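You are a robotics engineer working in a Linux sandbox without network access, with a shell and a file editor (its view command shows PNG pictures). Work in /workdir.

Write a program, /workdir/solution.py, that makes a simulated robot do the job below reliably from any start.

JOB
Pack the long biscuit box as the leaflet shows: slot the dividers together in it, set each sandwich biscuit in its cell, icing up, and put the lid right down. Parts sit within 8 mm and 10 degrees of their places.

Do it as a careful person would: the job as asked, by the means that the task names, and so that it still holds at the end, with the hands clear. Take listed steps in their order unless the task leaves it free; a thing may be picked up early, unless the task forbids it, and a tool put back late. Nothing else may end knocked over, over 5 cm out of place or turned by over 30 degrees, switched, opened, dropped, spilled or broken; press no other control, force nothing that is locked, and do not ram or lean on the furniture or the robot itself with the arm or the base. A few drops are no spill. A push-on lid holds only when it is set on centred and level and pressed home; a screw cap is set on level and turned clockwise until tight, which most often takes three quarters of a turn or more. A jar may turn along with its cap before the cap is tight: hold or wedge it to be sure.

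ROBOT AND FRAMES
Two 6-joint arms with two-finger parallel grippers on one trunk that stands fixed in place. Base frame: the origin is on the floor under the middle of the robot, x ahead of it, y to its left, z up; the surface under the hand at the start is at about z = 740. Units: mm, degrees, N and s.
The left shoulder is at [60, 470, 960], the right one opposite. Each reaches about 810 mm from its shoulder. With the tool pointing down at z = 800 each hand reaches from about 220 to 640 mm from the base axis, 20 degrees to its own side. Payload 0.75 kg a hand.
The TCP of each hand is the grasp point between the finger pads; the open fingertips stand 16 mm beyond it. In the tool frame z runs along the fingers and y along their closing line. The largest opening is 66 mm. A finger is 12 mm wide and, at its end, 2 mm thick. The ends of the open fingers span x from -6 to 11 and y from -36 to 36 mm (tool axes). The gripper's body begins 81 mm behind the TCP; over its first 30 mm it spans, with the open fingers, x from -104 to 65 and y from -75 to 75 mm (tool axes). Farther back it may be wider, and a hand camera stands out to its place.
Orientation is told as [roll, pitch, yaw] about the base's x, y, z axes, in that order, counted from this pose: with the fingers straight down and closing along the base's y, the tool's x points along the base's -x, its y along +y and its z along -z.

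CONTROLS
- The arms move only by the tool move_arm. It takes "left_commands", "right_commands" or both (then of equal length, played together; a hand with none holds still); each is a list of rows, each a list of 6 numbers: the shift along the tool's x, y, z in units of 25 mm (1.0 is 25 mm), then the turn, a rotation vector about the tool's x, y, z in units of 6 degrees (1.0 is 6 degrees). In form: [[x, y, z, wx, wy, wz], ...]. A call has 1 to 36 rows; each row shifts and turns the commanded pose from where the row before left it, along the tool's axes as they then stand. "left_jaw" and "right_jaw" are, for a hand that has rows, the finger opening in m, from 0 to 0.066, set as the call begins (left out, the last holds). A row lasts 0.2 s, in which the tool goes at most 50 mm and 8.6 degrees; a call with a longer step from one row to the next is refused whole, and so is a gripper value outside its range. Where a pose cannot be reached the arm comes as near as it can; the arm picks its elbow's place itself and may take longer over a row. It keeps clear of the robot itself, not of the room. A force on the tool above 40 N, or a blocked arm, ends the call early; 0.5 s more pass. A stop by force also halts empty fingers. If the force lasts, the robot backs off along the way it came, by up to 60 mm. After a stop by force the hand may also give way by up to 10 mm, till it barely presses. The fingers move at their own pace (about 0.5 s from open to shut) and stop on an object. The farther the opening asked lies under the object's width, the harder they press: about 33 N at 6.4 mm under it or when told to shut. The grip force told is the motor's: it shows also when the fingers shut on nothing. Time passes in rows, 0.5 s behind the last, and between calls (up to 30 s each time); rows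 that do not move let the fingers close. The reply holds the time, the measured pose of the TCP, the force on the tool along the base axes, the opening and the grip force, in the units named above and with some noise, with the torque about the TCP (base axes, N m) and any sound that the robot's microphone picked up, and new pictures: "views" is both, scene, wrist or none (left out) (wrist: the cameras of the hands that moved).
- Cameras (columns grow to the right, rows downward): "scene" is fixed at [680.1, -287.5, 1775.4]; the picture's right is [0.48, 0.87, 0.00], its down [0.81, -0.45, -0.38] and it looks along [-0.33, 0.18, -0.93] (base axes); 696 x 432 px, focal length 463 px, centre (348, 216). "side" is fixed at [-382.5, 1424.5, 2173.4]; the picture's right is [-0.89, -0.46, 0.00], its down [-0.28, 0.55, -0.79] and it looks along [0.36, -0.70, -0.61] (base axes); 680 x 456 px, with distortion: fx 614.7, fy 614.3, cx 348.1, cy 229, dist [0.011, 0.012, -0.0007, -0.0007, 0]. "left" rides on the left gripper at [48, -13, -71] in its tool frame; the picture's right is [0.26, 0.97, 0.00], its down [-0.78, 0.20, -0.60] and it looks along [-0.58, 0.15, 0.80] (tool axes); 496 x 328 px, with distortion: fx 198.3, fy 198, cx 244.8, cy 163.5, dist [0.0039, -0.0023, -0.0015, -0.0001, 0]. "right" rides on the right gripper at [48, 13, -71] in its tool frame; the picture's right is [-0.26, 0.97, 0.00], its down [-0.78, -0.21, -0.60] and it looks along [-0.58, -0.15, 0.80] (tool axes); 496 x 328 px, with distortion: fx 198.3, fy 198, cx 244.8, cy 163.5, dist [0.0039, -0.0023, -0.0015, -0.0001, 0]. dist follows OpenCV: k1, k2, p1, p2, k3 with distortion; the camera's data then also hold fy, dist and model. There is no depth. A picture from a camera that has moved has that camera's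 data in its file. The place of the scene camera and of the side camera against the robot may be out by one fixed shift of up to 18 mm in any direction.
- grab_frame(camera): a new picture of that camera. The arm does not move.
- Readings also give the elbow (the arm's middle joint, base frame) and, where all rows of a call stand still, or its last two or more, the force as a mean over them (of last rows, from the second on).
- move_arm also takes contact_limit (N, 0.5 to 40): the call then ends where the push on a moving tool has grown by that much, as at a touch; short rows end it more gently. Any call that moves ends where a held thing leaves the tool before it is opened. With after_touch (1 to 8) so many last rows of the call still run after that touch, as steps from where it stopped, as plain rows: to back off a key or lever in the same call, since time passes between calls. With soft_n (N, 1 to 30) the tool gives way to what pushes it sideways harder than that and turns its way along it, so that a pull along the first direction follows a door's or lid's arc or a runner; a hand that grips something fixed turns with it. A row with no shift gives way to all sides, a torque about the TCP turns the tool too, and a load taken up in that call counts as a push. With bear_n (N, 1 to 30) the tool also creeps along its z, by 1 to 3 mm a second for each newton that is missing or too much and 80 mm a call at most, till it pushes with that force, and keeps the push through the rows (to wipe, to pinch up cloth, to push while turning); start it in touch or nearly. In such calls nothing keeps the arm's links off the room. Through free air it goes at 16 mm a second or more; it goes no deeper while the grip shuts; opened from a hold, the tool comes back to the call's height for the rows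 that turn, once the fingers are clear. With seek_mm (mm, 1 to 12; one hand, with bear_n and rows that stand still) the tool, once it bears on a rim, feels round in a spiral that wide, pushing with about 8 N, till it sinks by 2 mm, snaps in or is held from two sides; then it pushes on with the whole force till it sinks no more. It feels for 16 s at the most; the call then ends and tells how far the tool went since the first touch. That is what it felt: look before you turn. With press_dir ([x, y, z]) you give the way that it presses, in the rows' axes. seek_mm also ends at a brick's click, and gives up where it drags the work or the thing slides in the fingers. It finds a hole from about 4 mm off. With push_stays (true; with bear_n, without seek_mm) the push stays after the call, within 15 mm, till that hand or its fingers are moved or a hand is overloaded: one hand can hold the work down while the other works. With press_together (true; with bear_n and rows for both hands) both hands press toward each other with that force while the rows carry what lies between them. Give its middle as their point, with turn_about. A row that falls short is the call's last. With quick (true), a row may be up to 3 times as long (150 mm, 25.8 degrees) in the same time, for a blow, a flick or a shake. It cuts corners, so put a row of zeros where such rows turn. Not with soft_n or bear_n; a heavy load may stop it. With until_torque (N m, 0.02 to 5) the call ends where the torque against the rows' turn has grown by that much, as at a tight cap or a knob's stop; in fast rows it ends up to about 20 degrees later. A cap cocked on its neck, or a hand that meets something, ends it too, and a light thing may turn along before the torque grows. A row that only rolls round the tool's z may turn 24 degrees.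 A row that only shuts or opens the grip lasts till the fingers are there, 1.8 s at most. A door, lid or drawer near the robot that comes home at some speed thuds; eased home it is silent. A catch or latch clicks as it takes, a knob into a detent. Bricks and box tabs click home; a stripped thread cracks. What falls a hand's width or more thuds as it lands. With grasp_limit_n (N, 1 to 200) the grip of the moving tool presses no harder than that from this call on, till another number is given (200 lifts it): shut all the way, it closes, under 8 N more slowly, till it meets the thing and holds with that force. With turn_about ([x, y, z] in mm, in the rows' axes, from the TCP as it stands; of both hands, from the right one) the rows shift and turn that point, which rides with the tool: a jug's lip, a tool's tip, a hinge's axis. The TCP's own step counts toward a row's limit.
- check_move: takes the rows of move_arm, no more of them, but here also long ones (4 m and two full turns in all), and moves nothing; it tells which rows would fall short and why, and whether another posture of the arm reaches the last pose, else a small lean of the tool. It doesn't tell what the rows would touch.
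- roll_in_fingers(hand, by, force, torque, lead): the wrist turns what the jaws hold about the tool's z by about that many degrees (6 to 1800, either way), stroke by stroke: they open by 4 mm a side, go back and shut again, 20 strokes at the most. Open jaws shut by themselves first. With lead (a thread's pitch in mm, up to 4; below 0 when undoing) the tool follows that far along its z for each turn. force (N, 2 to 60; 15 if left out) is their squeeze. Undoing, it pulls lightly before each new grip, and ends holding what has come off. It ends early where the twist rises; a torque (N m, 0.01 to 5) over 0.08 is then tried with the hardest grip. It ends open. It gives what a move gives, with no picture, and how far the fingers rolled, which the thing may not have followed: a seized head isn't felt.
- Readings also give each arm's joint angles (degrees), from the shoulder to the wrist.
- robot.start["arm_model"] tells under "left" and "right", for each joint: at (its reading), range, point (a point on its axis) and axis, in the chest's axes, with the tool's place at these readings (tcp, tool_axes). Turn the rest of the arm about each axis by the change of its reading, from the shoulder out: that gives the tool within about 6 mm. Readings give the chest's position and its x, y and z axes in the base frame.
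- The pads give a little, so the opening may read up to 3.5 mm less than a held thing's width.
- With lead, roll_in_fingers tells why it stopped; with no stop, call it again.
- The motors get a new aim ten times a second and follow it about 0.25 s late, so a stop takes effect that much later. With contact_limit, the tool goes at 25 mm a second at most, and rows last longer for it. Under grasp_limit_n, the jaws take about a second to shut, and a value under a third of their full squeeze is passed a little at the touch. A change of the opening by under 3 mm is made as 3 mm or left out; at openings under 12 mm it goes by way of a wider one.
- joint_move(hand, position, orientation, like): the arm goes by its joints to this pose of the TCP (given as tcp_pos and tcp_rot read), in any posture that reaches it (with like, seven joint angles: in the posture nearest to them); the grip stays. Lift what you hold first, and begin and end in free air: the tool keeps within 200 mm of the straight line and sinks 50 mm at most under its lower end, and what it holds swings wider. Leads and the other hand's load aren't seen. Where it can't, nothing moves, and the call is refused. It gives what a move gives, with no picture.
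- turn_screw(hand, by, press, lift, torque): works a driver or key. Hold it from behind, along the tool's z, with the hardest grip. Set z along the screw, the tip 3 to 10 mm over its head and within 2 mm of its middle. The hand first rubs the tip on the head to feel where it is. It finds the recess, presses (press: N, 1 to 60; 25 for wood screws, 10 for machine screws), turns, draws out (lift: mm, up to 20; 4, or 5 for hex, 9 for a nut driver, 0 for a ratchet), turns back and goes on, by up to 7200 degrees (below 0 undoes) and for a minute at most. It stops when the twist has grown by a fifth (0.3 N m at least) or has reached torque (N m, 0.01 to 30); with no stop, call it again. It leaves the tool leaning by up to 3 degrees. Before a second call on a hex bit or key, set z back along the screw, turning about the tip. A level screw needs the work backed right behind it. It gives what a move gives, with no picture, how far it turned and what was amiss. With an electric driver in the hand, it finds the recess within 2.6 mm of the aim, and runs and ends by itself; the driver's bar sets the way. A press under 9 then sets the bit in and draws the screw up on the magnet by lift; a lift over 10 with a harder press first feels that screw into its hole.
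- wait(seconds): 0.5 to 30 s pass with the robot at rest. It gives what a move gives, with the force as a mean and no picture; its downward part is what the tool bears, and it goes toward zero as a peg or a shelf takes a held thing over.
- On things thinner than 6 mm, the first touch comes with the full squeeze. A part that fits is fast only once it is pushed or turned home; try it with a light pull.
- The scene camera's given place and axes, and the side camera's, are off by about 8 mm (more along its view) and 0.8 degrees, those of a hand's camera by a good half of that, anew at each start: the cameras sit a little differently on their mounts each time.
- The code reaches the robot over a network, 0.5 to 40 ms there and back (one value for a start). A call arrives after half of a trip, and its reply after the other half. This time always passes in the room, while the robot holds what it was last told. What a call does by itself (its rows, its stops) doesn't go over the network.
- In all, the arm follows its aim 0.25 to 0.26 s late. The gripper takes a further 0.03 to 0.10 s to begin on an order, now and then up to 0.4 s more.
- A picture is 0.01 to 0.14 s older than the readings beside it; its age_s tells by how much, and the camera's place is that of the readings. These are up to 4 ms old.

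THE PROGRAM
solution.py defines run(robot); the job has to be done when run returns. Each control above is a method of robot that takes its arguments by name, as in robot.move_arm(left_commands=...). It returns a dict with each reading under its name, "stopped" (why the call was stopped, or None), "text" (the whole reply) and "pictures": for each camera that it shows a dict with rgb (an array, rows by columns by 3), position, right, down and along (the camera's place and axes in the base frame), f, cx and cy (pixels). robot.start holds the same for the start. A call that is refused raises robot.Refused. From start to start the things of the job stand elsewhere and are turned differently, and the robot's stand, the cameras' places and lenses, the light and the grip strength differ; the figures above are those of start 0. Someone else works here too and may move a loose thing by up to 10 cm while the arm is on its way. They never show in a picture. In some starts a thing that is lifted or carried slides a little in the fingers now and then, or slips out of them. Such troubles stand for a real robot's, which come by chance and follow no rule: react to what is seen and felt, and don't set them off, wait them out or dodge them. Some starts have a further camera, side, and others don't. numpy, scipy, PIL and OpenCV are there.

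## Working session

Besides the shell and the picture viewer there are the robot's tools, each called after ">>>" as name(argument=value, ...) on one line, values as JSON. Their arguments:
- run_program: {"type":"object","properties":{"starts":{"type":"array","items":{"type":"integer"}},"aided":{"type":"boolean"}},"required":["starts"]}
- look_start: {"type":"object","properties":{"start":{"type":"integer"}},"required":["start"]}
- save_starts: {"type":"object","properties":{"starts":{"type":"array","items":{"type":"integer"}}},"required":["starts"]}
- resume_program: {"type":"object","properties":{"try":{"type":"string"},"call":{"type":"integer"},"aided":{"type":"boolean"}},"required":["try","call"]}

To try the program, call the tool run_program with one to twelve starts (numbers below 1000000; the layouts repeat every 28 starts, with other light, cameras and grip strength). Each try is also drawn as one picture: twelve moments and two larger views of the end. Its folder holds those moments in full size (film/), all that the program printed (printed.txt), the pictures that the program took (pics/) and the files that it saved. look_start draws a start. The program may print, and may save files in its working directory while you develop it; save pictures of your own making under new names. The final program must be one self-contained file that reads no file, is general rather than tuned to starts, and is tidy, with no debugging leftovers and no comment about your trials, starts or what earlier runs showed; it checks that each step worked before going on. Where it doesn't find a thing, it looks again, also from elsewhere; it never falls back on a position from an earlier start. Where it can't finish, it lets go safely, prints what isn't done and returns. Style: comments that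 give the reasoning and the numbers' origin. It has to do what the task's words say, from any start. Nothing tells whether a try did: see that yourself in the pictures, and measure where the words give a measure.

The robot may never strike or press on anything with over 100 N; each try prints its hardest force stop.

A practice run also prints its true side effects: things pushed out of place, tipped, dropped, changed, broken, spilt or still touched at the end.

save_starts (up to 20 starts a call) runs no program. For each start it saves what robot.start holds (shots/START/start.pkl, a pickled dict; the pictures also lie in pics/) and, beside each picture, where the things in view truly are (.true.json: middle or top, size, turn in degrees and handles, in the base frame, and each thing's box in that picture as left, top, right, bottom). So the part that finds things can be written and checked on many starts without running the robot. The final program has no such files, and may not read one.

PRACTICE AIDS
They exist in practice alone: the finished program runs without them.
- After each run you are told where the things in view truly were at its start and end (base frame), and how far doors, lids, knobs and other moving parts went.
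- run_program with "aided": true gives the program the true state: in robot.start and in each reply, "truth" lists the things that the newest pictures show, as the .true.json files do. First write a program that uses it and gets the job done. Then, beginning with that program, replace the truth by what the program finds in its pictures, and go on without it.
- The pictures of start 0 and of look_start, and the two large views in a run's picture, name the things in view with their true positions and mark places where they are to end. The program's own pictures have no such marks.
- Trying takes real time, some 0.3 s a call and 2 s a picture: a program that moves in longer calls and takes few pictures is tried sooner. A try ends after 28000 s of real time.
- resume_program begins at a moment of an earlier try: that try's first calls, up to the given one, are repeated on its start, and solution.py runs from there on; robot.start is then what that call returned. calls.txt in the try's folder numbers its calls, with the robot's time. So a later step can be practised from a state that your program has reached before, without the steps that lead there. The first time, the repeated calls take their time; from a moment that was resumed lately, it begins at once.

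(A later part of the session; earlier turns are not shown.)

```bash
cd /workdir; cat src/70_table.py src/90_run.py
```

```text
# ---------------------------------------------------------------------------------------------
# Finding things, taking them and carrying them.
# ---------------------------------------------------------------------------------------------

# Spots to look at in a search. A picture from 300 mm covers some 200 mm ahead and 500 mm across.
SPOTS = {"left": [(x, y) for x in (450, 300, 600) for y in (190, -50, 420)],
         "right": [(x, y) for x in (420, 560, 280) for y in (-130, -430, 50)]}
# Nothing of the job stands higher than the box, so all is carried over this level.
CLEAR = TABLE + RIM + 14
OPEN = 66.0


def pinch(x, y, z, yaw, lean):
    """A tool pose whose pads, 4 mm above their tips, meet at a point. A lean about the closing
    line draws the wrist back to the camera's side and leaves the pads upright."""
    return flat(x, y, z, yaw) @ turn("y", -lean) @ DOWN @ shift(-1.7, 0, 4 - TIP)


def easiest(hand, options, *stations, lift=48.0):
    """Of (cost, tool pose on a thing) options, the one that is easiest at all the thing's stations
    and at the height lift over them."""
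    costs = [cost + max(hand.strain(shift(z=z) @ S @ G) for S in stations for z in {0, lift}) for cost, G in options]
    return min(costs), options[int(np.argmin(costs))][1]


def cheapest(plans):
    return min(plans, key=lambda plan: plan[0])


def over(thing, T, margin=0.0):
    """Whether T lies over the footprint of the box or of the lid."""
    return (np.abs((inv(thing.T) @ T)[:2, 3]) < np.array([57, 135]) + margin).all()


class Table:
    """What is known of the things on the table, and the two hands that work there."""

    def __init__(self, robot):
        self.hands = self.right, self.left = Hand(robot, "right"), Hand(robot, "left")
        self.things, self.lost, self.searches = [], {}, 0
        self.box = self.front = self.spots = None

    def packed(self):
        return [thing for thing in self.things if thing.seat is not None]

    def loose(self, kind):
        return [thing for thing in self.things if thing.kind is kind and thing.seat is None]

    def holder(self):
        return next((hand for hand in self.hands if hand.held), None)

    def around(self, thing):
        """The things that may cover this one in a picture."""
        return [other for other in self.things if other not in (thing, self.left.held, self.right.held)
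                and apart(other.T, thing.T) < other.kind.radius + thing.kind.radius + 40]

    def forget(self, thing):
        """The next search for this kind of thing begins where this one has got lost."""
        self.things.remove(thing)
        self.lost[thing.kind] = thing.T[:2, 3]

    def carry(self, hand, *goals, **how):
        """Moves, and makes sure that the arm got through and still holds what it held."""
        done = hand.move(*goals, **how)
        stop = hand.reply["stopped"] or "it is held back"
        if hand.held:
            thing = hand.held
            thing.T = hand.T @ hand.grip
            if not done:
                hand.wait(1.5)
            if not hand.holds():
                hand.held = None
                self.forget(thing)
                raise Trouble(f"the {thing.kind.name} has slipped out of the fingers")
        if not done:
            raise Trouble(f"the {hand.side} arm has stopped short: {stop}")

    def rise(self, hand):
        """Lifts the fingertips, and what they hold, straight up over everything."""
        for attempt in range(3):
            low = apply(hand.T, (0, 0, TIP))[2]
            if hand.held:
                low = min(low, apply(hand.T @ hand.grip, hand.held.kind.shape.corners)[:, 2].min())
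            if low < CLEAR - 5:
                if attempt:
                    # So far behind its aim, the arm isn't aimed where it is thought to be.
                    hand.aim = hand.idle()
                self.carry(hand, shift(z=CLEAR - low) @ hand.T, pace=8, touching=True)

    def park(self, hand):
        if apart(hand.T, PARK[hand.side]) > 30:
            self.rise(hand)
            self.carry(hand, PARK[hand.side], pace=45)

    def travel(self, hand, T):
        """Goes to T over everything, with the other hand out of the way. Empty fingers open wide."""
        self.park(self.left if hand is self.right else self.right)
        self.rise(hand)
        self.carry(hand, T, pace=25 if hand.held else 45, jaw=None if hand.held else OPEN)

    def overlook(self, hand, point, distance=300.0, yaw=0.0):
        """Shows a point to the hand's camera, 18 degrees off the fingers' line, where they hide nothing."""
        ray = np.array([-np.sin(np.radians(18)), 0, np.cos(np.radians(18))])
        options = []
        for turned, lean in itertools.product(range(-90, 91, 15), range(-10, 50, 5)):
            T = turn("z", yaw + turned) @ turn("y", -lean) @ DOWN @ pose((-48, 0, 71) - distance * ray)
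            options.append(((turned / 45) ** 2 + (lean / 20) ** 2, T))
        cost, T = easiest(hand, options, pose(point), lift=0)
        if np.isfinite(cost):
            self.travel(hand, pose(point) @ T)
            return hand.look()

    def taken(self, kind, T, sought=None):
        """Whether a thing of this kind is already known at T."""
        return any(other.kind is kind and other is not sought and apart(other.T, T) < 20 for other in self.things)

    def candidates(self, view, kind, base, middle, radius, sought=None):
        """search(), without the places of the other things that are known."""
        found = []
        for score, T in search(view, kind, base, middle, radius):
            # Box and lid are both pink frames, but only the lid has a white ribbon across it.
            ribbon = sample(view.share("card"), view.pixels(apply(T, [(x, 0, LID_HEIGHT) for x in range(-40, 41, 5)])))
            mistaken = kind in (BOX, LID) and (ribbon.mean() > 0.6) != (kind is LID)
            if kind is SHORT and over(self.box, T, 10):
                # In the box, only what stands across its middle part isn't a piece of the long divider.
                place = inv(self.box.T) @ T
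                mistaken = abs(wrap(yaw_of(place), 180)) > 45 or abs(place[1, 3]) > 2 * PITCH
            # Till the arms are calibrated, a picture is laid flat at a wrong slant and matches less well.
            if score > (0.5 if self.box else 0.3) and not mistaken and not self.taken(kind, T, sought):
                found.append(T)
        return found

    def spot(self, hand, kind, base, middle, most=1, astray=False):
        """Adds the things of a kind that the hand's last picture shows well to those known.
        One that has gone astray may lie on the table, on tray or mat, or at any height in the box."""
        found = []
        for T in self.candidates(hand.view, kind, base, middle, 200)[:most + 3]:
            level_doubt = 0.5 if not astray else 8.0 if over(self.box, T, 10) else 3.0
            thing = Thing(kind, facing(kind, T, self.front or 0), level_doubt)
            # The shaded foot of a short divider may blend into the mat.
            least = 0.56 if kind is SHORT else 0.72
            if (len(found) < most and hand.view.shows(hand.view.pixels(apply(T, kind.shape.points))).mean() > 0.7
                    and hand.locate(thing, thing.T, self.around(thing), (25, 25, level_doubt, 10), least)
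                    and not self.taken(thing.kind, thing.T)):
                self.things.append(thing)
                found.append(thing)
        return found

    def find(self, hand, kind, base, near, most=1):
        """The loose things of a kind, or the one that has got lost, which may lie at any height.
        Looks near a point from three sides, and then all over the table, till such a thing shows."""
        found, bases, astray = self.loose(kind), [base], kind in self.lost
        if astray:
            near, found, bases = self.lost.pop(kind), [], [base, TABLE + RIM - 10]
            hand = self.left if near[1] > 0 else self.right
        spots = sorted(SPOTS[hand.side], key=lambda spot: norm(np.array(spot) - near))
        # No two searches in a row look from the same side.
        self.searches += not found
        for spot, yaw in [(near, 0), (near, 55), (near, -55)] + [(spot, 0) for spot in spots]:
            if not found and self.overlook(hand, (*spot, TABLE), yaw=yaw + 20 * (self.searches % 3 - 1)):
                for base in bases:
                    found = found or self.spot(hand, kind, base, spot, most, astray)
        if not found:
            if astray and over(self.box, shift(*near)):
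                # Nothing may be packed on top of it.
                self.lost[kind] = near
            raise Trouble(f"no {kind.name} is to be seen")
        return found

    def see(self, hand, thing):
        """Measures a thing in the hand's last picture: where it was, or else somewhere near."""
        before, doubt = thing.T, (15, 15, thing.level_doubt, 10)
        # Seen edge on, little more of a divider shows than its top.
        found = hand.locate(thing, before, self.around(thing), doubt, 0.4 if thing.kind is SHORT else 0.5)
        if not found:
            for T in self.candidates(hand.view, thing.kind, before[2, 3], before[:2, 3], thing.kind.radius, thing)[:3]:
                found = found or hand.locate(thing, facing(thing.kind, T, yaw_of(before)), self.around(thing), doubt, 0.65)
        # A fit may slip by one flute of a round biscuit.
        thing.T = facing(thing.kind, thing.T, yaw_of(before))
        if found and thing is self.box:
            for part in self.packed():
                part.T = thing.T @ inv(before) @ part.T
        return found

    def see_box(self, hand):
        """Looks for the box from farther off, and from more than one side if need be."""
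        near = self.box.T[:2, 3]
        for offset, yaw in (((0, 0), 0), ((0, 0), 45), ((0, 0), -45), ((70, 0), 0), ((-70, 0), 0)):
            if self.overlook(hand, (*(near + offset), TABLE), 280, yaw) and self.see(hand, self.box):
                return
        raise Trouble("the box isn't to be seen")

    def calibrate(self, hand, near):
        """Learns an arm's fixed error from views of the box, which is level and of known size."""
        self.things.clear()
        hand.unlearn()
        box, views = self.find(hand, BOX, TABLE, near)[0], 0
        for y, distance, yaw in ((0, 230, 0), (60, 200, -45), (-60, 200, 45), (0, 280, 20), (0, 260, -20)):
            if views < 3 and self.overlook(hand, apply(box.T, (0, y, RIM)), distance, yaw):
                views += hand.locate(box, box.T, [], None, 0.55)
        if views < 2:
            raise Trouble(f"the box doesn't show clearly to the {hand.side} camera")
        hand.fixed = hand.offset
        return box

    def get_bearings(self):
        """Calibrates both arms. An error at the waist can't be told from the place of the box, so
        the two waists are turned till both arms agree on that place."""
        right = self.calibrate(self.right, SPOTS["right"][0])
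        left = self.box = self.calibrate(self.left, right.T[:2, 3])
        levers = [np.cross((0, 0, 1), box.T[:3, 3] - SHOULDER[side])[:2] for box, side in ((left, "left"), (right, "right"))]
        turns = np.degrees(np.linalg.solve(np.c_[levers[0], -levers[1]], (right.T - left.T)[:2, 3]))
        # A greater difference than the waists can have means that the box was moved in between.
        if np.abs(turns).max() < 3.5 * FIXED_ERROR[0]:
            for hand, angle in zip((self.left, self.right), turns):
                hand.fixed = hand.offset = hand.offset + (angle, 0, 0, 0, 0, 0)
            self.box.T = about(SHOULDER["left"], turn("z", turns[0])) @ left.T

    def approach(self, hand, thing, grip, opening):
        """Brings the fingers, at this opening, to a pose on a thing that is measured just before."""
        first = thing.T
        for _ in range(3):
            before = thing.T
            self.travel(hand, shift(z=32) @ before @ grip)
            if not (hand.look() and self.see(hand, thing)):
                if thing is self.box:
                    self.see_box(hand)
                else:
                    self.forget(thing)
                raise Trouble(f"the {thing.kind.name} isn't where it was")
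            if apart(before, thing.T) < 8 and abs(wrap(yaw_of(before) - yaw_of(thing.T))) < 8:
                break
        if apart(first, thing.T) > 40:
            raise Trouble(f"the {thing.kind.name} has been moved")
        T = thing.T @ grip
        self.carry(hand, shift(z=16) @ T, pace=5, jaw=opening)
        hand.settle(shift(z=16) @ T, 1.0)
        self.carry(hand, T, pace=3, touching=True)
        if hand.T[2, 3] > T[2, 3] + 5:
            raise Trouble(f"the fingers don't get down to the {thing.kind.name}")
        hand.settle(T, 1.5, tries=2)

    def take(self, hand, thing, grip, opening, widths, *how):
        """Grips a thing and lifts it. The fingers must come to press between the two widths."""
        self.approach(hand, thing, grip, opening)
        hand.shut(*how)
        if not (widths[0] < hand.opening < widths[1] and hand.squeeze > 1):
            hand.set_jaw(opening)
            raise Trouble(f"the fingers have missed the {thing.kind.name}")
        hand.held, hand.grip, hand.width, hand.source = thing, inv(grip), hand.opening, thing.T
        self.rise(hand)

    def put(self, hand, *places, **how):
        """Carries the held thing through these poses in the box's frame."""
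        self.carry(hand, *(self.box.T @ place @ inv(hand.grip) for place in places), **how)

    def steady(self, hand, place, within):
        """settle() for the held thing's outermost points, at a pose in the box's frame."""
        hand.settle(self.box.T @ place @ inv(hand.grip), within, apply(hand.grip, hand.held.kind.shape.corners))

    def inspect(self, hand, doubt, box=True):
        """Measures the held thing and the box in one picture; gives the one's pose in the other."""
        if not (hand.look() and hand.locate_held(self.around(hand.held), doubt)):
            raise Trouble(f"the {hand.held.kind.name} doesn't show in the fingers")
        if box and not self.see(hand, self.box):
            self.see_box(hand)
            raise Trouble("the box isn't where it was")
        hand.held.T = hand.T @ hand.grip
        return inv(self.box.T) @ hand.held.T

    def offer(self, hand, place, doubt):
        """Brings the held thing to a pose over the box, and measures both from there."""
        for _ in range(4):
            self.travel(hand, self.box.T @ place @ inv(hand.grip))
            if norm(unstep(inv(place) @ self.inspect(hand, doubt))) < 7:
                return
        raise Trouble("the box doesn't stay put")

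    def let_go(self, hand, opening, rest):
        """Opens the fingers and draws them out. The thing is taken to have come to rest at rest."""
        # An arm that still pressed would spring forward as the grip opens.
        hand.relax()
        hand.set_jaw(opening)
        hand.held.T, hand.held = rest, None
        self.rise(hand)

    def set_down(self, hand, rest, doubt):
        """Sets the held thing down at a pose in the open."""
        self.travel(hand, shift(z=max(CLEAR - rest[2, 3], 14)) @ rest @ inv(hand.grip))
        if hand.look():
            hand.locate_held(self.around(hand.held), doubt)
        self.carry(hand, shift(z=0.5) @ rest @ inv(hand.grip), pace=4, touching=True)
        self.let_go(hand, min(hand.width + 20, OPEN), rest)

    def measure(self, hand, part):
        """The pose in the box's frame, tilted or not, of a packed part that lies in its seat or
        somewhat above it; None if it doesn't show so in the hand's last picture."""
        box = inv(hand.view.T) @ self.box.T
        covers = [(other.kind.shape, inv(hand.view.T) @ other.T) for other in self.around(part)]
        guesses = [part.seat, shift(z=10) @ part.seat]
        if part.kind is SHORT:
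            guesses += [part.seat @ turn("z", angle) for angle in (-12, 12)]
        fits = [fit_outline(hand.view, lambda x: [(part.kind.shape, box @ guess @ step(x))],
                            (3, 3, 2, 2, 2, 5), lambda x: covers, (9, 5, 3, 2)) for guess in guesses]
        # The seat is the likeliest, so another guess has to fit clearly better.
        best = int(np.argmax([fit.share - 0.1 * (i > 0) for i, fit in enumerate(fits)]))
        return guesses[best] @ step(fits[best].x) if fits[best].share > 0.5 and fits[best].matched > 15 else None

    def clearing(self):
        """Spots of bare table before the box. Each hand looks, as glare and shadow move with it."""
        x, y = np.meshgrid(np.arange(140, 520, 2.0), np.arange(-180, 180, 2.0), indexing="ij")
        bare = np.zeros(x.shape, bool)
        for hand in self.hands:
            view = self.overlook(hand, (self.box.T[0, 3] - 110, 0, TABLE), 280)
            if view:
                pixels = view.pixels(np.stack([x, y, 0 * x + TABLE], axis=-1))
                wood = view.shows(pixels) & (sample(view.share("wood"), pixels) > 0.5)
                lit = sample(view.smooth, pixels).max(axis=-1)
                # The floor beyond the edge is brown too, but lies in the dark.
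                bare |= wood & (lit > 0.5 * np.percentile(np.r_[lit[wood], 0], 80))
        room = 2 * cv2.distanceTransform(np.pad(cv2.medianBlur(bare.astype(np.uint8), 5), 1), cv2.DIST_L2, 5)[1:-1, 1:-1]
        return np.stack([x, y, room], axis=-1)[::5, ::5][room[::5, ::5] > 20]


# ---------------------------------------------------------------------------------------------
# The job.
# ---------------------------------------------------------------------------------------------

# The leaflet's steps, as parts and their seats in the box: the long divider, the short ones, the
# back row of biscuits and the front row, each from the left, and the lid.
ROWS = {26: (HEART, FLOWER, ROUND, HEART, FLOWER), -26: (FLOWER, HEART, ROUND, FLOWER, HEART)}
# The long divider's bent ends take 3 mm off two of the corner cells, which shifts their middles.
TABS = {(26, 4): 1.5, (-26, 0): -1.5}
PLAN = ([(LONG, shift(z=FLOOR))] + [(SHORT, shift(0, (1.5 - i) * PITCH, FLOOR)) for i in range(4)]
        + [(kind, shift(x, (2 - i) * PITCH + TABS.get((x, i), 0), FLOOR))
           for x, row in ROWS.items() for i, kind in enumerate(row)]
        + [(LID, shift(z=RIM + 2 - LID_HEIGHT))])
WAYS = {LONG: (fetch_card, insert_long), SHORT: (fetch_card, insert_short), LID: (fetch_lid, insert_lid),
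        **{kind: (fetch_biscuit, insert_biscuit) for kind in BISCUITS}}


def undone(table):
    return [(kind, seat) for kind, seat in PLAN if not any(part.seat is seat for part in table.packed())]


def pack(table, kind, seat):
    """One step of the leaflet. After a failed attempt the part may still be in a hand."""
    fetch, insert = WAYS[kind]
    if not table.holder():
        fetch(table, kind, seat)
    hand = table.holder()
    part = hand.held
    opening = insert(table, hand, seat)
    part.seat, part.level_doubt = seat, 0.5
    table.let_go(hand, opening, table.box.T @ seat)
    glance(table, hand, box=kind is not LID)
    # The fingers may have swivelled a short divider beside a biscuit's cell.
    beside = [card for card in table.packed() if kind in BISCUITS and card.kind is SHORT and apart(card.seat, seat) < PITCH]
    for checked in [part] + beside:
        confirm(table, hand, checked)


def put_back(table):
    """Sets what a hand holds down where it came from."""
    hand = table.holder()
    if hand:
        table.set_down(hand, hand.source, BISCUIT_PLAY)


def run(robot):
    table = Table(robot)
    troubles = in_a_row = 0
    while undone(table) and in_a_row < 6 and troubles < 20:
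        try:
            # After two failures a new grip may help, but a divider wouldn't stand up again.
            if in_a_row in (2, 4) and undone(table)[0][0] not in CARD_GRIPS:
                put_back(table)
            if table.box is None:
                table.get_bearings()
            pack(table, *undone(table)[0])
            in_a_row = 0
        except (Trouble, robot.Refused) as trouble:
            print(f"Trouble: {trouble}.")
            troubles, in_a_row = troubles + 1, in_a_row + 1
    for finish in (put_back, lambda table: table.park(table.right), lambda table: table.park(table.left)):
        try:
            finish(table)
        except (Trouble, robot.Refused) as trouble:
            print(f"Trouble: {trouble}.")
    left_out = ", ".join(kind.name for kind, _ in undone(table))
    print(f"Not done. Still to be packed: {left_out}." if left_out else "The box is packed and its lid is down.")
```

```bash
cd /workdir; diff -r src_v029 src; cat tools/debug.py; cat tools/x_grip.py
```

```text
diff -r src_v029/60_control.py src/60_control.py
64c64
<         self.opening = reply[self.side + "_opening"]
---
>         self.opening, self.squeeze = reply[self.side + "_opening"], reply[self.side + "_grip_force"]
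158,163c158,166
<     def shut(self, force):
<         """Shuts the fingers, and waits till they have come to rest."""
<         for _ in range(4):
<             before = self.opening
<             self.set_jaw(0.0, grasp_limit_n=force)
<             if abs(self.opening - before) < 0.5:
---
>     def shut(self, force=200.0, stops=(0.0,)):
>         """Shuts the fingers to one of the stops after the other, till they rest and press."""
>         for stop in stops:
>             for _ in range(4):
>                 before = self.opening
>                 self.set_jaw(stop, grasp_limit_n=force)
>                 if abs(self.opening - before) < 0.5:
>                     break
>             if self.squeeze > 1.6:
167c170,171
<         return self.opening > 0.5 * self.width
---
>         """Empty fingers shut further or, if they are at a stop, cease to press."""
>         return self.opening > 0.5 * self.width and self.squeeze > 0.6
diff -r src_v029/70_table.py src/70_table.py
129c129,130
<             if score > 0.5 and not mistaken and not self.taken(kind, T, sought):
---
>             # Till the arms are calibrated, a picture is laid flat at a wrong slant and matches less well.
>             if score > (0.5 if self.box else 0.3) and not mistaken and not self.taken(kind, T, sought):
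139a141,142
>             # The shaded foot of a short divider may blend into the mat.
>             least = 0.56 if kind is SHORT else 0.72
141c144
<                     and hand.locate(thing, thing.T, self.around(thing), (25, 25, level_doubt, 10), 0.72)
---
>                     and hand.locate(thing, thing.T, self.around(thing), (25, 25, level_doubt, 10), least)
161a165,167
>             if astray and over(self.box, shift(*near)):
>                 # Nothing may be packed on top of it.
>                 self.lost[kind] = near
172a179,180
>         # A fit may slip by one flute of a round biscuit.
>         thing.T = facing(thing.kind, thing.T, yaw_of(before))
236,237c244,245
<     def take(self, hand, thing, grip, opening, widths, force=200.0):
<         """Grips a thing and lifts it. The fingers must stop between the two widths."""
---
>     def take(self, hand, thing, grip, opening, widths, *how):
>         """Grips a thing and lifts it. The fingers must come to press between the two widths."""
239,240c247,248
<         hand.shut(force)
<         if not widths[0] < hand.opening < widths[1]:
---
>         hand.shut(*how)
>         if not (widths[0] < hand.opening < widths[1] and hand.squeeze > 1):
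diff -r src_v029/80_job.py src/80_job.py
8c8
< LIMITS = {LONG: (4, 3.5, 1.8, 2), SHORT: (5, 4, 5, 4.5), LID: (25, 4, 2, 8),
---
> LIMITS = {LONG: (4, 3.5, 1.8, 2), SHORT: (5, 4, 5, 7.5), LID: (25, 4, 2, 8),
42,43c42,45
<     for _ in range(2):
<         if part.kind is SHORT and found is not None and faults(SHORT, part.seat, found).tolist() == [0, 0, 0, 1]:
---
>     # A swivelled divider narrows the cells beside it, which matters till they are filled.
>     swivel = 4.5 if any(kind in BISCUITS and apart(seat, part.seat) < PITCH for kind, seat in undone(table)) else 7.5
>     for _ in range(2 if part.kind is SHORT else 0):
>         if found is not None and not faults(SHORT, part.seat, found)[:3].any() and abs(yaw_of(found)) > swivel:
75c77
<     hand.shut(200.0)
---
>     hand.shut()
153,155c155,158
<     tips = apply(grip, WEDGE[:4])[:, 2].min()
<     table.approach(hand, table.box, shift(z=CARD_HEIGHT - 4 - tips) @ seat @ grip, 26.0)
<     hand.shut(GENTLE)
---
>     # Near the cells' corners the biscuits leave room for the fingertips.
>     x, _, z = apply(grip, WEDGE[:4]).T
>     table.approach(hand, table.box, shift(-14 - x.mean(), 0, CARD_HEIGHT - 4 - z.min()) @ seat @ grip, 17.0)
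>     hand.shut()
169,170c172,173
< # Well under the 7 N that dent baked goods.
< GENTLE = 3.0
---
> # Under the 7 N that dent baked goods.
> GENTLE = 4.5
209,210c212,214
<     # A biscuit is soft, and gives by up to 8 mm.
<     table.take(hand, biscuit, grip, opening, (width - 13, width + 4), GENTLE)
---
>     # Shut all the way, the fingers would overshoot their limit at the touch. A biscuit gives by
>     # 1 mm for each newton, so they are sent to stops just under its width instead.
>     table.take(hand, biscuit, grip, opening, (width - 11, width + 4), GENTLE, width - np.array([3.6, 6.7, 9.8]))
283a288
>     _g = hand.grip; hand.look(); log("BOTTOM"); hand.locate_held(table.around(hand.held), BISCUIT_PLAY); hand.grip = _g #DBG
diff -r src_v029/90_run.py src/90_run.py
9a10,11
> # The long divider's bent ends take 3 mm off two of the corner cells, which shifts their middles.
> TABS = {(26, 4): 1.5, (-26, 0): -1.5}
11c13,14
<         + [(kind, shift(x, (2 - i) * PITCH, FLOOR)) for x, row in ROWS.items() for i, kind in enumerate(row)]
---
>         + [(kind, shift(x, (2 - i) * PITCH + TABS.get((x, i), 0), FLOOR))
>            for x, row in ROWS.items() for i, kind in enumerate(row)]

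# ---- debug ----
import pickle, os, sys, time
np.set_printoptions(suppress=True,precision=2,linewidth=200)
_fit=fit_outline;DBG=dict(n=0,tag='',ims={},on=True)
def _draw(view,placed,others,label,sc=1.5):
    im=cv2.resize((255*(view.rgb[...,::-1]/255)**.8).astype(np.uint8),None,fx=sc,fy=sc,interpolation=cv2.INTER_CUBIC)
    for i,(s,T) in enumerate(placed):
        p,t=s.outline(view,T,others+placed[:i]+placed[i+1:])
        if not len(p): continue
        px,out=normals(view,T,p,t);off,cl=find_edges(view,s.colour,px,out,2)
        for (u,v),o,c in zip(px,off,cl): cv2.circle(im,(int((u+.5)*sc),int((v+.5)*sc)),1,(0,255,0) if c>.25 and abs(o)<1 else (255,0,0),-1)
    im=im[::-1,::-1].copy();cv2.putText(im,label,(4,18),0,.55,(0,255,255),1);return im
_LOG=open('log.txt','w');_robot=[None]
def log(*a): print(*a,file=_LOG,flush=True)
def fit_outline(view,place,sigma,others=lambda x:[],reaches=(12,6,3,2),start=None):
    f=_fit(view,place,sigma,others,reaches,start);pl=place(f.x)
    if pl[0][0].colour!='dark':
        DBG['n']+=1;name=[k.name for k in globals().values() if isinstance(k,Kind) and k.shape is pl[0][0]]
        label=f"{DBG['n']} {sys._getframe(1).f_code.co_name} {name[0] if name else ''} m{f.matched} s{f.share:.2f}"
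        log('   fit',label,'pic',DBG.get('pic'),'' if len(f.x)==10 else f.x)
        DBG['ims'][DBG['n']]=cv2.imencode('.jpg',_draw(view,pl,others(f.x),label),[1,85])[1]
    return f
_look=Hand.look
def look(self):
    v=_look(self);DBG['pic']=DBG.get('pic',0)+1
    DBG.setdefault('looks',[]).append(dict(side=self.side,q=self.q,offset=self.offset,mount=self.mount,opening=self.opening,grip=self.grip,held=self.held and self.held.kind.name,time=self.reply.get('time'),
        picture={k:(cv2.imencode('.png',np.asarray(x,np.uint8))[1] if k=='rgb' else x) for k,x in self.reply['pictures'][self.side].items()}))
    log(f"look {DBG['pic']} {self.side} t={self.reply.get('time')} open {self.opening} sq {self.squeeze}",p4(self.T@shift(z=TIP)@DOWN));return v
Hand.look=look
_loc=Hand.locate
def locate(self,thing,*a,**k):
    r=_loc(self,thing,*a,**k)
    if r: log('      ->',thing.kind.name,p4(thing.T),'off',self.offset)
    return r
Hand.locate=locate
_play=Hand.play
def play(self,*a,**k):
    r=_play(self,*a,**k)
    if not r: log('PLAY STOPPED',self.reply['stopped'],[l for l in self.reply['text'].split('\n') if 'reach' in l])
    s=[l for l in self.reply['text'].split('\n') if any(w in l for w in('sound','heard','thud','click','crack'))]
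    if s: log('SOUND',self.reply['time'],s)
    return r
Hand.play=play
_move=Hand.move
def move(self,*goals,**k):
    q0,T0,lag=self.q,self.T,np.c_[self.sag,TRAIL];r=_move(self,*goals,**k);g=goals[-1]
    DBG.setdefault('moves',[]).append(dict(side=self.side,q0=q0,q=self.q,aim=self.aim,want=joints(self.side,g)-self.offset,lag=lag,k=k,T0=T0,T=self.T,goal=g,held=self.held and self.held.kind.name,by=sys._getframe(1).f_code.co_name))
    tip=lambda T:apply(T,(0,0,TIP))
    log('      mv',self.side[0],'by',tip(g)-tip(T0),'err',tip(self.T)-tip(g),'str',round(stretch(self.side,g)),'sag',self.sag);return r
Hand.move=move
_shut=Hand.shut
def shut(self,*a,**k):
    _shut(self,*a,**k);log('shut',self.side,self.opening,self.reply[self.side+'_grip_force'],a,p4(self.T@shift(z=TIP)@DOWN))
Hand.shut=shut
_insp=Table.inspect
def inspect(self,hand,*a,**k):
    r=_insp(self,hand,*a,**k);log('   IN BOX',hand.held.kind.name,p4(r));return r
Table.inspect=inspect
_meas=Table.measure
def measure(self,hand,part,*a,**k):
    r=_meas(self,hand,part,*a,**k);log('   MEASURED',part.kind.name,None if r is None else p4(inv(part.seat)@r));return r
Table.measure=measure
_ti=Trouble.__init__
def ti(self,*a): log('TROUBLE',*a);_ti(self,*a)
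Trouble.__init__=ti
def p4(T):
    y=yaw_of(T);l=unstep(turn('z',-y)@T);return f'[{T[0,3]:.1f} {T[1,3]:.1f} {T[2,3]:.1f}] yaw {y:.2f} tilt {l[3]:.2f} {l[4]:.2f}'
_run=run
def run(robot):
    try: _run(robot)
    except Exception:
        import traceback;log(traceback.format_exc());print(traceback.format_exc()[-600:])
    finally: pickle.dump(DBG,open('dbg.pkl','wb'))

def run(robot):
    out=open('grips.txt','w')
    table=Table(robot);table.get_bearings();take_stock(table);hand=table.left
    things=sorted([t for k in BISCUITS for t in table.loose(k)],key=lambda t:(t.kind.name,t.T[0,3]))
    for i,b in enumerate(things):
        try:
            c,grip=easiest(hand,biscuit_grips(b.kind),b.T)
            w=breadth(b.kind,grip);table.approach(hand,b,grip,w+17);s=[];lim=(11.5,15,19)[i%3]
            for rep in range(10):
                hand.set_jaw(w+6+(rep*.9+i*.3)%3 if rep<7 else w+17,grasp_limit_n=200)
                o=hand.opening
                hand.set_jaw(w-2.0-.8*(b.kind is ROUND),grasp_limit_n=lim)
                a=[o,hand.opening,hand.squeeze]
                hand.wait(1.5);a+=[hand.opening,hand.squeeze]
                s.append(a)
            hand.set_jaw(w+17,grasp_limit_n=200)
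            print(repr((f'{lim}'+b.kind.name[0],b.T[:2,3].round().tolist(),round(float(w),1),s)),file=out,flush=True);table.rise(hand)
        except Trouble as t: pass
```

```bash
cd /workdir; ls runs | tail -32 | tr '\n' ' '; echo; cat tools/t44.py; for r in runs/03[1-9]_* runs/04*; do echo $r $(grep -c . $r/grips.txt 2>/dev/null) $(ls $r | tr '\n' ' '); done | cut -c1-150
```

```text
029_start91 029_start92 029_start94 029_start96 030_start113 030_start115 030_start92 030_start94 031_start115 032_start115 033_start115 034_start115 034_start92 034_start94 035_start115 035_start92 036_start92 037_start92 038_start92 039_start92 040_start92 041_start90 041_start92 mock0 mock1 mock17 mock18 mock19 mock22 mock3 mock5 mock9 
import sys
for r in sys.argv[1:]:
    print(r)
    for l in open(f'/workdir/runs/{r}/grips.txt'):
        k,p,w,s=eval(l)
        print(k,p,' | '.join(""+(f"{a[1]}/{a[2]:.0f}>" if abs(a[1]-a[3])>.5 else '')+f"{a[3]}/{a[4]}" for a in s))
runs/031_start115 calls.txt film film.png printed.txt solution.py
runs/032_start115 calls.txt film film.png printed.txt solution.py
runs/033_start115 calls.txt film film.png pics printed.txt solution.py
runs/034_start115 9 calls.txt film film.png grips.txt pics printed.txt solution.py
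runs/034_start92 10 calls.txt film film.png grips.txt pics printed.txt solution.py
runs/034_start94 10 calls.txt film film.png grips.txt pics printed.txt solution.py
runs/035_start115 9 calls.txt film film.png grips.txt pics printed.txt solution.py
runs/035_start92 10 calls.txt film film.png grips.txt pics printed.txt solution.py
runs/036_start92 9 calls.txt film film.png grips.txt pics printed.txt solution.py
runs/037_start92 calls.txt film film.pkl film.png pics printed.txt solution.py
runs/038_start92 calls.txt film film.pkl film.png pics printed.txt solution.py
runs/039_start92 10 calls.txt film film.png grips.txt pics printed.txt solution.py
runs/040_start92 9 calls.txt film film.png grips.txt pics printed.txt solution.py
runs/041_start90 10 calls.txt film film.png grips.txt pics printed.txt solution.py
runs/041_start92 10 calls.txt film film.png grips.txt pics printed.txt solution.py
```

```bash
cd /workdir; for r in 034_start92 035_start92 036_start92 039_start92; do echo == $r; sed -n '/^def run(robot):/,$p' runs/$r/solution.py | awk '/^def run/{n++} {a[n]=a[n] "\n" $0} END{print a[n]}' | cut -c1-220; head -c 900 runs/$r/grips.txt; echo; done; sed -n '/^def run(robot):/,$p' runs/038_start92/solution.py | awk '/^def run/{n++} {a[n]=a[n] "\n" $0} END{print a[n]}' | cut -c1-220
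```

```text
== 034_start92

def run(robot):
    out=open('grips.txt','w')
    table=Table(robot);table.get_bearings();take_stock(table);hand=table.left
    things=sorted([t for k in BISCUITS for t in table.loose(k)],key=lambda t:(t.kind.name,t.T[0,3]))
    for i,b in enumerate(things):
        lim=(1.2,2,3)[i%3]
        try:
            c,grip=easiest(hand,biscuit_grips(b.kind),b.T)
            w=breadth(b.kind,grip);table.approach(hand,b,grip,w+17);s=[]
            for rep in range(5):
                t0=hand.reply['time'];hand.set_jaw(0.0,grasp_limit_n=lim);a=f"{hand.opening}/{hand.squeeze}{'!' if hand.reply['stopped'] else ''}";dt=hand.reply['time']-t0
                hand.set_jaw(0.0,grasp_limit_n=lim);c=f"{hand.opening}/{hand.squeeze}{'!' if hand.reply['stopped'] else ''}"
                s.append(f"{a}>{c}");hand.set_jaw(w+17)
            print(b.kind.name[0],b.T[:2,3].round(),lim,round(w,1),' '.join(s),file=out,flush=True);table.rise(hand)
        except Trouble as t: print(b.kind.name,t,file=out,flush=True)
f [314. 287.] 1.2 34.5 33.4/1.1>33.4/0.9 29.6/1.6>29.8/3.4 30.0/1.1>30.2/3.0 30.0/9.7>29.3/4.2 33.4/0.2>29.1/0.9
f [329. 223.] 2 34.5 29.4/1.1>29.8/3.9 30.2/11.0>29.6/4.3 30.6/8.3>30.2/3.1 30.2/3.7>30.2/3.9 29.6/8.8>29.4/4.0
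f [393. 241.] 3 34.5 30.0/1.8>30.6/2.9 30.0/14.4>29.6/3.5 28.9/1.5>29.4/3.5 28.3/9.5>28.9/3.6 31.7/1.3>31.7/1.2
f [472. 194.] 1.2 34.5 34.0/1.0>29.8/0.7 32.7/11.2>29.1/2.5 31.9/9.9>30.8/1.6 29.3/1.8>29.4/3.3 32.7/1.1>32.7/0.2
h [347. 159.] 2 34.5 30.2/8.8>28.5/3.8 30.0/9.9>28.3/3.5 29.3/10.2>28.5/3.6 28.1/9.9>27.9/3.4 31.4/1.1>27.6/1.2
h [379. 303.] 3 34.5 31.7/1.8>31.9/2.2 29.3/1.6>29.8/3.9 29.6/0.2>29.6/4.0 30.0/4.6>29.8/3.8 30.0/6.6>29.1/4.5
h [412. 175.] 1.2 34.5 31.0/9.4>30.8/3.0 33.2/0.9>33.2/1.4 30.8/11.9>30.0/3.4 29.8/10.2>29.6/3.4 30.2/2.2>30.6/2.9
h [443. 320.] 2 34.5 30.2/11.6>29.8/3.4 29.8/0.6>27.2/3.6 28.3/10.0>26.4/3.2 28.1/10.5>27.2/3.4 26.8/10.4>27.2/
== 035_start92

def run(robot):
    out=open('grips.txt','w')
    table=Table(robot);table.get_bearings();take_stock(table);hand=table.left
    things=sorted([t for k in BISCUITS for t in table.loose(k)],key=lambda t:(t.kind.name,t.T[0,3]))
    for i,b in enumerate(things):
        lim=(1.3,1.8,2.4)[i%3]
        try:
            c,grip=easiest(hand,biscuit_grips(b.kind),b.T)
            w=breadth(b.kind,grip);table.approach(hand,b,grip,w+17);s=[]
            for rep in range(6):
                t0=hand.reply['time'];hand.set_jaw(0.0,grasp_limit_n=lim);a=[(hand.opening,hand.squeeze,hand.reply['time']-t0,bool(hand.reply['stopped']))]
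                for _ in range(4): hand.wait(.5);a.append((hand.opening,hand.squeeze,hand.reply['time']-t0,False))
                s.append(a);hand.set_jaw(w+17)
            print(repr((b.kind.name[0],b.T[:2,3].round().tolist(),lim,round(float(w),1),s)),file=out,flush=True);table.rise(hand)
        except Trouble as t: pass
('f', [313.0, 287.0], 1.3, 34.5, [[(32.7, 1.5, 2.5, False), (32.7, 1.7, 3.499999999999993, False), (32.7, 1.5, 4.499999999999993, False), (32.7, 1.3, 5.499999999999993, False), (32.7, 0.9, 6.499999999999993, False)], [(29.4, 10.0, 2.6000000000000085, False), (29.6, 3.5, 3.6000000000000085, False), (29.4, 3.4, 4.6000000000000085, False), (29.6, 3.8, 5.6000000000000085, False), (29.4, 3.3, 6.6000000000000085, False)], [(29.8, 2.9, 2.6000000000000085, False), (30.2, 2.6, 3.6000000000000085, False), (30.0, 3.5, 4.6000000000000085, False), (30.0, 2.7, 5.6000000000000085, False), (30.2, 2.7, 6.6000000000000085, False)], [(33.4, 0.8, 1.8999999999999915, False), (29.8, 14.0, 2.8999999999999915, False), (29.4, 3.8, 3.8999999999999915, False), (29.4, 3.9, 4.8999999999999915, False), (29.4, 4.0, 6.0, False)], [(29.8, 2.2, 2.5999999999999943, False), (30.0, 2.9, 3.5999999999999943, False), (30.0, 3.
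== 036_start92

def run(robot):
    out=open('grips.txt','w')
    table=Table(robot);table.get_bearings();take_stock(table);hand=table.left
    things=sorted([t for k in BISCUITS for t in table.loose(k)],key=lambda t:(t.kind.name,t.T[0,3]))
    for i,b in enumerate(things):
        lim=(1.6,2.6,3.6)[i%3]
        try:
            c,grip=easiest(hand,biscuit_grips(b.kind),b.T)
            w=breadth(b.kind,grip);table.approach(hand,b,grip,w+17);s=[]
            for rep in range(5):
                t0=hand.reply['time'];hand.play([hand.aim],w-lim-(b.kind is ROUND)*1.2);a=[(hand.opening,hand.squeeze,hand.reply['time']-t0,bool(hand.reply['stopped']))]
                for _ in range(3): hand.wait(.5);a.append((hand.opening,hand.squeeze,hand.reply['time']-t0,False))
                s.append(a);hand.set_jaw(w+17)
            print(repr((b.kind.name[0],b.T[:2,3].round().tolist(),lim,round(float(w),1),s)),file=out,flush=True);table.rise(hand)
        except Trouble as t: pass
('f', [314.0, 287.0], 1.6, 34.5, [[(32.7, 0.1, 1.1000000000000014, True), (32.9, 0.4, 2.1000000000000014, False), (32.9, 0.4, 3.1000000000000014, False), (32.9, 0.5, 4.100000000000001, False)], [(31.2, 1.1, 1.2000000000000028, False), (31.2, 1.8, 2.200000000000003, False), (31.2, 1.6, 3.200000000000003, False), (31.2, 1.1, 4.200000000000003, False)], [(31.4, 1.3, 1.0999999999999943, False), (31.2, 1.0, 2.1999999999999886, False), (31.2, 1.3, 3.1999999999999886, False), (31.2, 1.5, 4.199999999999989, False)], [(31.4, 1.4, 1.0999999999999943, False), (31.2, 1.3, 2.200000000000003, False), (31.2, 1.4, 3.200000000000003, False), (31.2, 1.8, 4.200000000000003, False)], [(32.1, 3.0, 1.2999999999999972, False), (33.4, 0.1, 2.299999999999997, False), (33.4, 0.2, 3.4000000000000057, False), (33.4, 0.1, 4.400000000000006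, False)]])
('f', [394.0, 241.0], 3.6, 34.5, [[(31.0, 0.1, 1.1000000000000085,
== 039_start92

def run(robot):
    out=open('grips.txt','w')
    table=Table(robot);table.get_bearings();take_stock(table);hand=table.left
    things=sorted([t for k in BISCUITS for t in table.loose(k)],key=lambda t:(t.kind.name,t.T[0,3]))
    for i,b in enumerate(things):
        try:
            c,grip=easiest(hand,biscuit_grips(b.kind),b.T)
            w=breadth(b.kind,grip);table.approach(hand,b,grip,w+17);s=[]
            for rep in range(9):
                o=hand.opening
                hand.set_jaw(0.0,grasp_limit_n=1.0);a=[o,hand.opening,hand.squeeze]
                hand.wait(1.5);a+=[hand.opening,hand.squeeze]
                s.append(a);hand.set_jaw(w+12+(rep*.9+i*.3)%3,grasp_limit_n=200)
            print(repr((b.kind.name[0],b.T[:2,3].round().tolist(),round(float(w),1),s)),file=out,flush=True);table.rise(hand)
        except Trouble as t: pass
('f', [313.0, 287.0], 34.5, [[50.9, 33.2, 1.4, 33.2, 0.9], [46.4, 33.4, 0.8, 33.6, 1.1], [47.7, 33.2, 0.7, 33.2, 1.1], [48.3, 31.0, 3.3, 31.0, 3.0], [49.0, 33.2, 1.0, 33.2, 0.7], [47.3, 33.6, 0.6, 33.6, 0.8], [47.7, 31.5, 8.5, 30.4, 2.8], [48.5, 30.2, 1.9, 30.4, 3.1], [46.4, 33.6, 0.6, 33.6, 0.5]])
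('f', [329.0, 223.0], 34.5, [[51.7, 33.8, 1.2, 33.8, 0.8], [46.9, 34.0, 0.8, 34.0, 0.7], [48.1, 30.6, 11.3, 30.6, 2.7], [48.5, 28.7, 0.7, 29.8, 3.0], [46.9, 31.0, 7.6, 29.1, 3.1], [47.1, 31.4, 9.1, 29.3, 3.6], [48.3, 29.6, 1.0, 29.6, 3.5], [48.6, 33.1, 0.7, 33.1, 0.9], [46.9, 29.8, 0.6, 29.1, 4.0]])
('f', [392.0, 240.0], 34.5, [[50.9, 29.8, 1.8, 30.2, 3.5], [47.3, 31.5, 9.3, 27.2, 6.8], [48.3, 31.9, 10.7, 28.3, 3.6], [49.2, 29.3, 5.9, 27.2, 4.2], [47.1, 31.4, 0.7, 31.4, 1.0], [47.3, 31.5, 0.8, 31.5, 0.7], [48.6, 31.2, 1.3, 31.0, 0.8], [46.0, 28.1, 0.3, 28.1, 3.2], [47.1, 31.4, 1.3, 31.4, 0.9]]

def run(robot):
    F=[]
    def film(tag,mm,lim,n):
        robot.move_arm(left_commands=[[0]*6]*2,left_jaw=.056,grasp_limit_n=200)
        r0=robot.wait(seconds=.5)
        r=robot.move_arm(left_commands=[[0,0,0,0,0,0]],right_commands=[[0,0,-0.1,0,0,0]],left_jaw=mm/1000,grasp_limit_n=lim)
        print(tag,'call took',round(r['time']-r0['time'],2),r['left_opening'],r['left_grip_force'])
        fr=[]
        for i in range(n):
            g=robot.grab_frame(camera='left');fr.append(g['pictures']['left']);time.sleep(.05)
        r=robot.wait(seconds=.5);print(round(r['time']-r0['time'],2),r['left_opening'],r['left_grip_force'])
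        F.append((tag,{k:v for k,v in r0.items() if k!='pictures'},fr,{k:v for k,v in r.items() if k!='pictures'}))
    for lim in (1,2,1,3): film(lim,0,lim,36)
    robot.move_arm(left_commands=[[0]*6]*2,left_jaw=.056,grasp_limit_n=200)
    pickle.dump(F,open('film.pkl','wb'))
```

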